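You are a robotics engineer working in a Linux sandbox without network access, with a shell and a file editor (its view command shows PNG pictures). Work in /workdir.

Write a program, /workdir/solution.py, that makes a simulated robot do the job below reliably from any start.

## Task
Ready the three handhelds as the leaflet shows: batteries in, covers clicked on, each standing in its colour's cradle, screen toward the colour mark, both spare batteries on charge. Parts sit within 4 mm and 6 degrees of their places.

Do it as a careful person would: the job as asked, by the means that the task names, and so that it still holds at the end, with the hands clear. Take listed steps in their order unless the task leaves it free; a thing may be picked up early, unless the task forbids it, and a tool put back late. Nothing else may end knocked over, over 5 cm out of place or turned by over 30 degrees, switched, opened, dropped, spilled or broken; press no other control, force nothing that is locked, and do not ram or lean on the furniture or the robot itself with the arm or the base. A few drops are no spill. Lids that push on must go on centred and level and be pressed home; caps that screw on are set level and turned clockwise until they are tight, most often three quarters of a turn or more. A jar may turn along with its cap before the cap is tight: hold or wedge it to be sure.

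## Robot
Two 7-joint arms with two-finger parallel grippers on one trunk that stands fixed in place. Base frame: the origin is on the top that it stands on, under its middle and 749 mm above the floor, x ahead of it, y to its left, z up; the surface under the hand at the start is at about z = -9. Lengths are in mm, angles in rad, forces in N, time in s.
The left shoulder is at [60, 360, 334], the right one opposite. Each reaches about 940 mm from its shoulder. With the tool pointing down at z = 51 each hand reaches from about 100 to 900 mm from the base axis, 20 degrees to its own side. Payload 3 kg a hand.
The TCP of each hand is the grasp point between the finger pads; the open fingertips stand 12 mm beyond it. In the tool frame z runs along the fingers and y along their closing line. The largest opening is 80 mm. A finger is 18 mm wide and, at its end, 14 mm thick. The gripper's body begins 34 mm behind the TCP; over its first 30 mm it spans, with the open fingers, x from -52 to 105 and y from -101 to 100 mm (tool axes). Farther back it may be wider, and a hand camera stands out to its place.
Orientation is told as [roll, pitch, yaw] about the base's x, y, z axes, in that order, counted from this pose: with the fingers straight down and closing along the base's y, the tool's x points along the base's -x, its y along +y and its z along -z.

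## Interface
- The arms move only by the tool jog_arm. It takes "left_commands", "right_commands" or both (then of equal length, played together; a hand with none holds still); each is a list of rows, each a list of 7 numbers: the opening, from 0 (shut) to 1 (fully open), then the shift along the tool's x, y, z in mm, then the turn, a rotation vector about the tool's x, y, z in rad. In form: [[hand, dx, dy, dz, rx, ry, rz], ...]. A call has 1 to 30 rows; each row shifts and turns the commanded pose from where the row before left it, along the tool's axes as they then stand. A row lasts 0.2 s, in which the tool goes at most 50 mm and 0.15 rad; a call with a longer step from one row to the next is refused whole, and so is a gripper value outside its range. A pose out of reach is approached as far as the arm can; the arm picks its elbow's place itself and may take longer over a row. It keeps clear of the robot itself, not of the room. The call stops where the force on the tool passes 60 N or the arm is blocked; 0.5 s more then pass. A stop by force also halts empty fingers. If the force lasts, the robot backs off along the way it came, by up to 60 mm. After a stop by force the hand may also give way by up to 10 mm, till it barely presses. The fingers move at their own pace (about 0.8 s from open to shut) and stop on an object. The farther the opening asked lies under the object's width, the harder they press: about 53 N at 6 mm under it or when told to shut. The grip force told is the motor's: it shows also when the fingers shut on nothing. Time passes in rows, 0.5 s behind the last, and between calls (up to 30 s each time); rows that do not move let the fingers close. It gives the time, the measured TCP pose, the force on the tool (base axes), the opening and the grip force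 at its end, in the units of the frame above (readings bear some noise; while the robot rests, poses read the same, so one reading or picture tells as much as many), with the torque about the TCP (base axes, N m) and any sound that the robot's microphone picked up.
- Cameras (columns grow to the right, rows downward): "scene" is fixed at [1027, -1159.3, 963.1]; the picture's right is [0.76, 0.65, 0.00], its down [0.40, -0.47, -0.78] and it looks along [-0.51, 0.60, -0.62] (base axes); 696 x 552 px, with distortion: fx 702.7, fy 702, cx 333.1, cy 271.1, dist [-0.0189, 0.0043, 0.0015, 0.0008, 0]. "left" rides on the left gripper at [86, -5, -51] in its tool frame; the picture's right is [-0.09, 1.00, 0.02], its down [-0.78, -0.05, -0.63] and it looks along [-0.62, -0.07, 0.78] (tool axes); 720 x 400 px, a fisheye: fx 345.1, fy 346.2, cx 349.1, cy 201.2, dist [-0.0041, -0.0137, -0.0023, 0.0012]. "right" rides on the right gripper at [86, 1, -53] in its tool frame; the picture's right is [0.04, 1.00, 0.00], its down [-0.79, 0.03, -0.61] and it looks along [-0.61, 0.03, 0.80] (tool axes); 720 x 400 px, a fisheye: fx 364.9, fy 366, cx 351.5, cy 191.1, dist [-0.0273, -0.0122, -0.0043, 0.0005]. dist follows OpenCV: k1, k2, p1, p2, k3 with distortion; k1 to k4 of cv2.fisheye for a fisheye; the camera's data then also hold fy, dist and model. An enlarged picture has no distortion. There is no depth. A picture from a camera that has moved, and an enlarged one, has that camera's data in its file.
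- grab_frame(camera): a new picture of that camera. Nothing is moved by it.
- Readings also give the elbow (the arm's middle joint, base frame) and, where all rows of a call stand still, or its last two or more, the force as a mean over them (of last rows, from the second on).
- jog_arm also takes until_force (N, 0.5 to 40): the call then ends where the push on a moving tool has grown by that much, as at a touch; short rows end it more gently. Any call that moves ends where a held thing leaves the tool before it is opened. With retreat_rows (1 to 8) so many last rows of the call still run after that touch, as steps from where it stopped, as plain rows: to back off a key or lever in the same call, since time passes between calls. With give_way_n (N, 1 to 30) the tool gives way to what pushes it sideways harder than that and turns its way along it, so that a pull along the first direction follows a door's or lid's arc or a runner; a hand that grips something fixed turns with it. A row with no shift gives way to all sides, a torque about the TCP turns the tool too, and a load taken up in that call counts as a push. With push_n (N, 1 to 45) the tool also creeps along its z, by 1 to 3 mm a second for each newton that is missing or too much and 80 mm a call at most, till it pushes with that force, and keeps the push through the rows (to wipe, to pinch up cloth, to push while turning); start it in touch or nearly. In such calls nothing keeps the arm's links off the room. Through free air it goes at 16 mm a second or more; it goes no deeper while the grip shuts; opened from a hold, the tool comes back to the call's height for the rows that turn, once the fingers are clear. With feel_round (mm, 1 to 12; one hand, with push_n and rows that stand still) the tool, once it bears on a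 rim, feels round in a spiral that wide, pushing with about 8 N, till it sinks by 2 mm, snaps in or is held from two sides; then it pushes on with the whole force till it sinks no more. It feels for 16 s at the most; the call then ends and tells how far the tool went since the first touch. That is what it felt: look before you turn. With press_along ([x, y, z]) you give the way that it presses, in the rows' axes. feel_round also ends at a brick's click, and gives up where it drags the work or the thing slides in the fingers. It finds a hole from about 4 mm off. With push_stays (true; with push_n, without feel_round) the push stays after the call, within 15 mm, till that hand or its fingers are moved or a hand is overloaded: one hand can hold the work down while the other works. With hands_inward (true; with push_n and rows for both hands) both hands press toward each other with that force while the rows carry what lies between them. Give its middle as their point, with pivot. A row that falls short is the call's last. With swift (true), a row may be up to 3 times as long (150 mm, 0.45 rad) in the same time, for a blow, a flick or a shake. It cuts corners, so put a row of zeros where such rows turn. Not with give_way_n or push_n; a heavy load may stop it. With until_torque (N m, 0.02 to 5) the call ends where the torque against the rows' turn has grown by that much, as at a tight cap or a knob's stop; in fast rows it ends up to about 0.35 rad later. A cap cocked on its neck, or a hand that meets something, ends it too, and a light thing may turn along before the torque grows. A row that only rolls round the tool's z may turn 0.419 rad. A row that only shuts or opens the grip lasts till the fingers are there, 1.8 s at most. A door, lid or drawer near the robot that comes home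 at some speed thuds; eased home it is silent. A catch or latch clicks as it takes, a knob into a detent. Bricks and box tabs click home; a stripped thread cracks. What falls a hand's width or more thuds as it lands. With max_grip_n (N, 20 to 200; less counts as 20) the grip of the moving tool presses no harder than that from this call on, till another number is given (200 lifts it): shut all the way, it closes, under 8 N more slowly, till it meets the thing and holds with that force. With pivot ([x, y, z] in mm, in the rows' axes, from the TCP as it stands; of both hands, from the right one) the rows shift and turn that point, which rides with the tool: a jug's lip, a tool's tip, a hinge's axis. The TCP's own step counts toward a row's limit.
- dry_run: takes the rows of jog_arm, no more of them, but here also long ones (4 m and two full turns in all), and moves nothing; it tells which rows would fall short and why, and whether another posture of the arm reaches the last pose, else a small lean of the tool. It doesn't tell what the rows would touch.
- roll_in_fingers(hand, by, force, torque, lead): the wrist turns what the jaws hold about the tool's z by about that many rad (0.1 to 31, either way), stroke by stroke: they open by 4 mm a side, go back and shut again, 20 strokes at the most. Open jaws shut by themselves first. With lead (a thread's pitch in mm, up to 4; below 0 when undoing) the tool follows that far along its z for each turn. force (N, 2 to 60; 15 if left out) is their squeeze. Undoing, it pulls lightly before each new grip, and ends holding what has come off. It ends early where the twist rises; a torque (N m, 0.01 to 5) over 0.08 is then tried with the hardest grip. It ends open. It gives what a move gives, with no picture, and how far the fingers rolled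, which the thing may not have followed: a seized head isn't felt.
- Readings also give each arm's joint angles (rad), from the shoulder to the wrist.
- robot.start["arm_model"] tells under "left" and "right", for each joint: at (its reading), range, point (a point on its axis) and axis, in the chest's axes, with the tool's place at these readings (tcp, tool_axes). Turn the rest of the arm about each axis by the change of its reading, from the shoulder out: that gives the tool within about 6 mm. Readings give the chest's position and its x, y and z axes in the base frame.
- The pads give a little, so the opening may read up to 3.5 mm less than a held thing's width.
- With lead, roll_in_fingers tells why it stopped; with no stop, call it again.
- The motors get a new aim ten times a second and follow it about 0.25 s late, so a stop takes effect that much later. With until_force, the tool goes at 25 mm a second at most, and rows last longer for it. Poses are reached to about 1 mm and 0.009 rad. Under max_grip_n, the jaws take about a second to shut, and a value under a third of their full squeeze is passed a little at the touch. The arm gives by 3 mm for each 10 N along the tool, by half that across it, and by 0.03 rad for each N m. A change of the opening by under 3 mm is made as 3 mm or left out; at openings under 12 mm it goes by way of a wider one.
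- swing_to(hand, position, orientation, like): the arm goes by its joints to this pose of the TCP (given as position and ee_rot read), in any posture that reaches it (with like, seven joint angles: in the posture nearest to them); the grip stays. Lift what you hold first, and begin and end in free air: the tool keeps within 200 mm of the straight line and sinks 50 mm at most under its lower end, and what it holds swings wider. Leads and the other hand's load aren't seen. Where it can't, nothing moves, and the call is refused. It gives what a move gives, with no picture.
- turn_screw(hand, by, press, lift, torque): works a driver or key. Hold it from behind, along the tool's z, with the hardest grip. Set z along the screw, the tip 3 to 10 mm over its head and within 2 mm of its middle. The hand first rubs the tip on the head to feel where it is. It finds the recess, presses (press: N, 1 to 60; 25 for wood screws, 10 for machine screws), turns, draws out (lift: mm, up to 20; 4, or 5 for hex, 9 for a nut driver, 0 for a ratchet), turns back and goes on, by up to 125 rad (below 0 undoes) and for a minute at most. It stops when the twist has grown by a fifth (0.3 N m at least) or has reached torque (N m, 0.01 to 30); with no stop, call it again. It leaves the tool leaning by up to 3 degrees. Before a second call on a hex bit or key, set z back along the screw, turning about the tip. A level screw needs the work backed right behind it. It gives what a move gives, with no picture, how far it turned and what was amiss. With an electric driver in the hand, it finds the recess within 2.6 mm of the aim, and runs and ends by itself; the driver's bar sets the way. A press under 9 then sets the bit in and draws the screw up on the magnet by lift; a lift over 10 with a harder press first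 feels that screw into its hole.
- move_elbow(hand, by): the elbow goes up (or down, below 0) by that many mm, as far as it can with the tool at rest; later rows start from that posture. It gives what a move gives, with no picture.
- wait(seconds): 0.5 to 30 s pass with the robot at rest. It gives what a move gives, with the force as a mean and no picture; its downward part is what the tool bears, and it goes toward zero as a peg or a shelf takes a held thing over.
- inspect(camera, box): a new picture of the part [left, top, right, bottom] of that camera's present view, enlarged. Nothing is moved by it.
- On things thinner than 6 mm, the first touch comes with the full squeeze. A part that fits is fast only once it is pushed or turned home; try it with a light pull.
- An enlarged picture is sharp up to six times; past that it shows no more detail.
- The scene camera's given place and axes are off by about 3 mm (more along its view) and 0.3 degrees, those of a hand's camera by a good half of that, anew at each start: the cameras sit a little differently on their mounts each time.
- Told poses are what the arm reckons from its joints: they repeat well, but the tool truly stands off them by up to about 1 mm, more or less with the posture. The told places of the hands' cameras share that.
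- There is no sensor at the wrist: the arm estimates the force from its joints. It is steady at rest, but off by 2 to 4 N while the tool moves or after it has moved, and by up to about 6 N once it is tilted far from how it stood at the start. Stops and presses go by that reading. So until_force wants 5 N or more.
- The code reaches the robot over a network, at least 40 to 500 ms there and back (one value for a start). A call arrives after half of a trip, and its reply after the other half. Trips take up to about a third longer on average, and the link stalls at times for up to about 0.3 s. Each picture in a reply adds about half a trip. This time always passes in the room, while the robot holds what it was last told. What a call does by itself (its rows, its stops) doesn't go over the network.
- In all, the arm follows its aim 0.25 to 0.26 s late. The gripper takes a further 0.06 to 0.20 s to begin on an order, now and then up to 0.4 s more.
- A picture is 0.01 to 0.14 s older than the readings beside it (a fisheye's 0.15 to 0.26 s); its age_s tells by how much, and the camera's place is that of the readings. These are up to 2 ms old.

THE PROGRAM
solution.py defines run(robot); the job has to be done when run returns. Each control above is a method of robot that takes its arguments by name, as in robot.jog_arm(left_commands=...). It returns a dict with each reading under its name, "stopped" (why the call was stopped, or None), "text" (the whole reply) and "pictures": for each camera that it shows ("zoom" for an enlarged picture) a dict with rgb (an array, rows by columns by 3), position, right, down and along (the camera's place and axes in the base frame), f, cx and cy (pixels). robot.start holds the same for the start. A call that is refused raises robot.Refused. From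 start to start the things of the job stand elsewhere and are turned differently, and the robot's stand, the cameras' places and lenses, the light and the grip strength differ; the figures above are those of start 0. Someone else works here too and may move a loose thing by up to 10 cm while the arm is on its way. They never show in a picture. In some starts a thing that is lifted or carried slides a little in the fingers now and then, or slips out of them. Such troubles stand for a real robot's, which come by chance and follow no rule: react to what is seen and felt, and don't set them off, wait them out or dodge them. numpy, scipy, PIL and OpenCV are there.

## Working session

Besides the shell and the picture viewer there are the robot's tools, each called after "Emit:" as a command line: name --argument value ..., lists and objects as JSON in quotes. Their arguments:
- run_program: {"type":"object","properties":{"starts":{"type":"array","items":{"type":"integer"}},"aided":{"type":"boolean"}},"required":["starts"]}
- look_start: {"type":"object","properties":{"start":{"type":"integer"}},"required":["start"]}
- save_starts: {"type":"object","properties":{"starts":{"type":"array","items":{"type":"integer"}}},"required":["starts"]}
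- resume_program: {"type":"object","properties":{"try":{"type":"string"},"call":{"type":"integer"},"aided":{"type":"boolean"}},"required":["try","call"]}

Start 0 reads:
clock: 0.0
left_position: [596.1, -8.6, 275.1]
left_ee_rot: [0.0, 0.0, 0.002]
left_force: [0.0, 0.0, 0.0]
left_moment: [0.0, 0.0, 0.0]
left_opening: 80.1
left_finger_force: 0.1
left_joint angles: [0.585, 0.36, 0.021, 1.73, -0.009, 1.052, 0.609]
left_elbow: [215.9, 255.1, 601.0]
right_position: [340.8, -449.7, 341.7]
right_ee_rot: [0.0, 0.0, 0.0]
right_force: [0.0, 0.0, 0.0]
right_moment: [0.0, 0.0, 0.0]
right_opening: 80.1
right_finger_force: 0.1
right_joint angles: [-0.209, -0.85, -0.091, 2.773, -0.072, 1.218, -0.244]
right_elbow: [-121.0, -329.3, 604.2]
chest position: [-0.2, -0.0, 333.8]
chest axes: [[1.0, 0.0004, 0.0], [-0.0004, 1.0, 0.0], [0.0, 0.0, 1.0]]
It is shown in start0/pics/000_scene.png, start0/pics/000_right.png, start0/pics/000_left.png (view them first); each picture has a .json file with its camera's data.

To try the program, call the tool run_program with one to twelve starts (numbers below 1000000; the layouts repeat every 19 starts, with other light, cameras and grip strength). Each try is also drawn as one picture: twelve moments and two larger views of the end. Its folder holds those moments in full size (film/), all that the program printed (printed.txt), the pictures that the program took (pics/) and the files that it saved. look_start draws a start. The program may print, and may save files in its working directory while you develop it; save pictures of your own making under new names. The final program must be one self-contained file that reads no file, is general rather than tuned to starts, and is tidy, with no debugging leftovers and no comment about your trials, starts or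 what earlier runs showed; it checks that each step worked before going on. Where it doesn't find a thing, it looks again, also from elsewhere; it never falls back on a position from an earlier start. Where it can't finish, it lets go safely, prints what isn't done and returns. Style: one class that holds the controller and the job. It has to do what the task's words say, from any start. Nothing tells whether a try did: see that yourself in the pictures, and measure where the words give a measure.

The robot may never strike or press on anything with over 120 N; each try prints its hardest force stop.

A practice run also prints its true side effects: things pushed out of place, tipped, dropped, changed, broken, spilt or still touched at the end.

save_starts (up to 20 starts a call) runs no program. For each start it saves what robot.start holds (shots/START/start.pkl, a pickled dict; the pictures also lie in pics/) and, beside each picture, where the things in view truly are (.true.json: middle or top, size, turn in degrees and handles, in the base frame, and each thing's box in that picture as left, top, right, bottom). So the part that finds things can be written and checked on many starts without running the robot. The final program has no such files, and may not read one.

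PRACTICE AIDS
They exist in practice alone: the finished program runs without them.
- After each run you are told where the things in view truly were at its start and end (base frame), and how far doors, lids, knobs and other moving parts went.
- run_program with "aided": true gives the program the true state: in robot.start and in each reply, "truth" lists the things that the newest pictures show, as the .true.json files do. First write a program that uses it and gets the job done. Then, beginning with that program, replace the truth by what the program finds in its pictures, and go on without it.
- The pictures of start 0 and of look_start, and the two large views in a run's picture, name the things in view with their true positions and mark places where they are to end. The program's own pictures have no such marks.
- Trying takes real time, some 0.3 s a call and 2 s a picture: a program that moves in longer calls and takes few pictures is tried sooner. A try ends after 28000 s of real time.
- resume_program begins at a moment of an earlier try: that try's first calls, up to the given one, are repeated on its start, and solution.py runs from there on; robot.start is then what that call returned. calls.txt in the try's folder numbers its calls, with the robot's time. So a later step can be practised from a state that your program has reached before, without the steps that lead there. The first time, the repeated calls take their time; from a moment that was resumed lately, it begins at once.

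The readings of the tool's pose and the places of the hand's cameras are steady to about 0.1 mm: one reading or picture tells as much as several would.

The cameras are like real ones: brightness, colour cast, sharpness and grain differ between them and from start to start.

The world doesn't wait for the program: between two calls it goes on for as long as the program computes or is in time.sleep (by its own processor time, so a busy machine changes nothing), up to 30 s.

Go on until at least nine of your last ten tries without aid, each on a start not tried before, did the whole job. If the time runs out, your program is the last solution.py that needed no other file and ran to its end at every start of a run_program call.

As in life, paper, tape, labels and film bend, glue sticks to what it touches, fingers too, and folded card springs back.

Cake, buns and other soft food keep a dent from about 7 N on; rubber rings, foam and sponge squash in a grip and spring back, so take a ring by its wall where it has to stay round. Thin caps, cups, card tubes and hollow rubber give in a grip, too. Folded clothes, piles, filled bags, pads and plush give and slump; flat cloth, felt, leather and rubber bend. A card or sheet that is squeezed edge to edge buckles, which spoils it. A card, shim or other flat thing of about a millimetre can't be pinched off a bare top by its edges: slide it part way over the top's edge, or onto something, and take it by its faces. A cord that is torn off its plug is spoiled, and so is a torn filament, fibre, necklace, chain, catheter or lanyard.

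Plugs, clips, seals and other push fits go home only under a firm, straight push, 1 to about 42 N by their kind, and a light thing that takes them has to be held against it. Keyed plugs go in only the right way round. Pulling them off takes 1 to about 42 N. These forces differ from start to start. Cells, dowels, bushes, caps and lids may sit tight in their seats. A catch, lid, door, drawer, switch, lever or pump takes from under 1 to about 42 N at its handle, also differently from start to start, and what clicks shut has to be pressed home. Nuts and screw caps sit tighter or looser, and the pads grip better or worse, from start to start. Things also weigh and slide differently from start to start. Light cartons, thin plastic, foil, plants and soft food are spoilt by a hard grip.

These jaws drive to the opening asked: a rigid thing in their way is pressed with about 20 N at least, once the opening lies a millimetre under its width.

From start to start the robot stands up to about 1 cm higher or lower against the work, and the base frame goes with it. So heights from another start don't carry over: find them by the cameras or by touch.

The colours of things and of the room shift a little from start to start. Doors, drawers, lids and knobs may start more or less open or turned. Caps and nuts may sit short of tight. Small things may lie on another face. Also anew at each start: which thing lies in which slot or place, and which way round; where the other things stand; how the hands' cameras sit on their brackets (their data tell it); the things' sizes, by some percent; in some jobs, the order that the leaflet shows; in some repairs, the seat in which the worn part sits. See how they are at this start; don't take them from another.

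```bash
cd /workdir; ls -laR . | head -50; for f in start0/pics/*.json; do echo $f; cat $f; echo; done; nproc; free -g; python3 -V; python3 -c "import cv2, scipy, numpy; print(cv2.__version__, scipy.__version__, numpy.__version__)"; pip list 2>/dev/null
```

```text
.:
total 16
drwxr-xr-x  4 agent agent 4096 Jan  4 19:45 .
drwxr-xr-x 22 root  root  4096 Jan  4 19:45 ..
drwxr-xr-x  2 agent agent 4096 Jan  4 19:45 pics
drwxr-xr-x  3 agent agent 4096 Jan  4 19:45 start0

./pics:
total 8
drwxr-xr-x 2 agent agent 4096 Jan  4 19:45 .
drwxr-xr-x 4 agent agent 4096 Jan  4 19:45 ..

./start0:
total 12
drwxr-xr-x 3 agent agent 4096 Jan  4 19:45 .
drwxr-xr-x 4 agent agent 4096 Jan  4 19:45 ..
drwxr-xr-x 2 agent agent 4096 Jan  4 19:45 pics

./start0/pics:
total 1140
drwxr-xr-x 2 agent agent   4096 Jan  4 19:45 .
drwxr-xr-x 3 agent agent   4096 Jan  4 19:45 ..
-rw-r--r-- 1 agent agent    274 Jan  1  1970 000_left.json
-rw-r--r-- 1 agent agent 369108 Jan  1  1970 000_left.png
-rw-r--r-- 1 agent agent    274 Jan  1  1970 000_right.json
-rw-r--r-- 1 agent agent 329351 Jan  1  1970 000_right.png
-rw-r--r-- 1 agent agent    275 Jan  1  1970 000_scene.json
-rw-r--r-- 1 agent agent 442060 Jan  1  1970 000_scene.png
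start0/pics/000_left.json
{"position": [511.0, -13.3, 325.8], "right": [0.0857, 0.996, -0.0219], "down": [0.7766, -0.0531, 0.6278], "along": [0.6242, -0.0707, -0.7781], "f": 345.1, "cx": 349.1, "cy": 201.2, "fy": 346.2, "dist": [-0.0041, -0.0137, -0.0023, 0.0012], "model": "fisheye", "age_s": 0.245}
start0/pics/000_right.json
{"position": [255.2, -449.1, 395.1], "right": [-0.0448, 0.999, -0.0003], "down": [0.7948, 0.0358, 0.6059], "along": [0.6053, 0.0269, -0.7955], "f": 364.9, "cx": 351.5, "cy": 191.1, "fy": 366.0, "dist": [-0.0273, -0.0122, -0.0043, 0.0005], "model": "fisheye", "age_s": 0.227}
start0/pics/000_scene.json
{"position": [1027.0, -1159.3, 963.1], "right": [0.7638, 0.6455, 0.0], "down": [0.4011, -0.4747, -0.7834], "along": [-0.5057, 0.5984, -0.6215], "f": 702.7, "cx": 333.1, "cy": 271.1, "fy": 702.0, "dist": [-0.0189, 0.0043, 0.0015, 0.0008, 0], "model": "radial", "age_s": 0.079}
2
               total        used        free      shared  buff/cache   available
Mem:               3           0           3           0           0           3
Swap:              0           0           0
Python 3.13.15
4.12.0 1.16.1 2.3.5
```

View /workdir/start0/pics/000_scene.png

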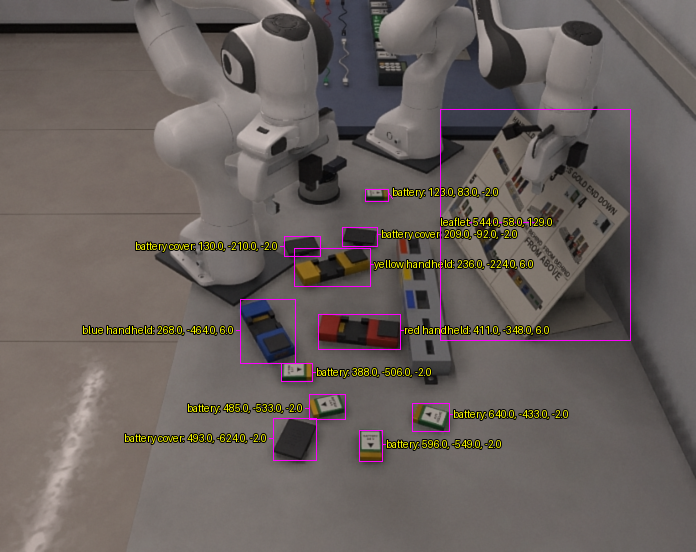

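View /workdir/start0/pics/000_right.png

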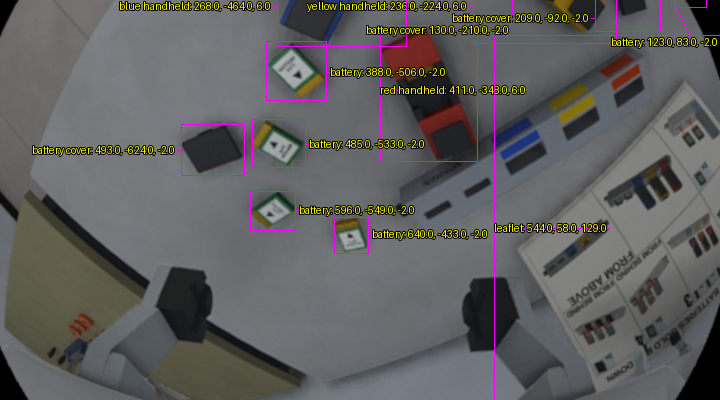

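View /workdir/start0/pics/000_left.png

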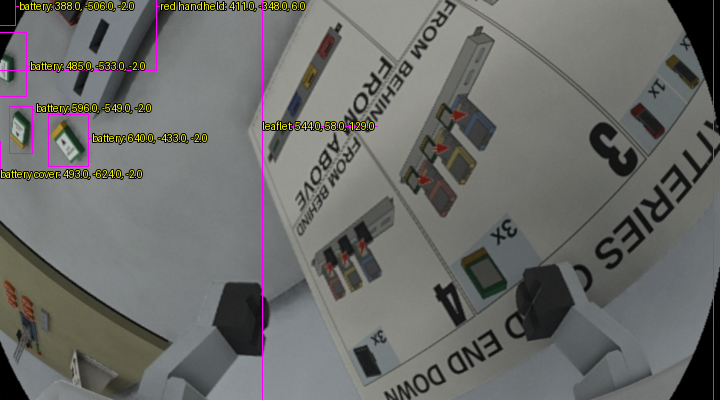

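Emit:
save_starts --starts '[0,1,2,3,4,5,6,7,8,9,10,11,12,13,14,15,16,17,18]'

```text
shots/0: start.pkl, pics/000_scene.true.json, pics/000_right.true.json, pics/000_left.true.json
shots/1: start.pkl, pics/000_scene.true.json, pics/000_right.true.json, pics/000_left.true.json
shots/2: start.pkl, pics/000_scene.true.json, pics/000_right.true.json, pics/000_left.true.json
shots/3: start.pkl, pics/000_scene.true.json, pics/000_right.true.json, pics/000_left.true.json
shots/4: start.pkl, pics/000_scene.true.json, pics/000_right.true.json, pics/000_left.true.json
shots/5: start.pkl, pics/000_scene.true.json, pics/000_right.true.json, pics/000_left.true.json
shots/6: start.pkl, pics/000_scene.true.json, pics/000_right.true.json, pics/000_left.true.json
shots/7: start.pkl, pics/000_scene.true.json, pics/000_right.true.json, pics/000_left.true.json
shots/8: start.pkl, pics/000_scene.true.json, pics/000_right.true.json, pics/000_left.true.json
shots/9: start.pkl, pics/000_scene.true.json, pics/000_right.true.json, pics/000_left.true.json
shots/10: start.pkl, pics/000_scene.true.json, pics/000_right.true.json, pics/000_left.true.json
shots/11: start.pkl, pics/000_scene.true.json, pics/000_right.true.json, pics/000_left.true.json
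shots/12: start.pkl, pics/000_scene.true.json, pics/000_right.true.json, pics/000_left.true.json
shots/13: start.pkl, pics/000_scene.true.json, pics/000_right.true.json, pics/000_left.true.json
shots/14: start.pkl, pics/000_scene.true.json, pics/000_right.true.json, pics/000_left.true.json
shots/15: start.pkl, pics/000_scene.true.json, pics/000_right.true.json, pics/000_left.true.json
shots/16: start.pkl, pics/000_scene.true.json, pics/000_right.true.json, pics/000_left.true.json
shots/17: start.pkl, pics/000_scene.true.json, pics/000_right.true.json, pics/000_left.true.json
shots/18: start.pkl, pics/000_scene.true.json, pics/000_right.true.json, pics/000_left.true.json
```

Emit:
look_start --start 1

```text
clock: 0.0
left_position: [594.1, -99.5, 334.2]
left_ee_rot: [0.0, 0.001, -0.002]
left_force: [0.0, 0.0, 0.0]
left_moment: [0.0, 0.0, 0.0]
left_opening: 79.9
left_finger_force: 0.1
left_joint angles: [0.654, 0.506, 0.073, 1.353, -0.037, 1.286, 0.73]
left_elbow: [235.0, 218.0, 570.2]
right_position: [357.9, -437.2, 302.8]
right_ee_rot: [0.0, 0.0, 0.0]
right_force: [0.0, 0.0, 0.0]
right_moment: [0.0, 0.0, 0.0]
right_opening: 79.9
right_finger_force: 0.0
right_joint angles: [0.059, -0.791, -0.307, 2.819, -0.244, 1.101, -0.047]
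right_elbow: [-107.1, -395.1, 612.0]
chest position: [0.0, 0.1, 334.1]
chest axes: [[1.0, -0.0001, 0.0], [0.0001, 1.0, 0.0], [0.0, 0.0, 1.0]]
pictures: runs/002_start1/pics/000_scene.png, runs/002_start1/pics/000_right.png, runs/002_start1/pics/000_left.png
```

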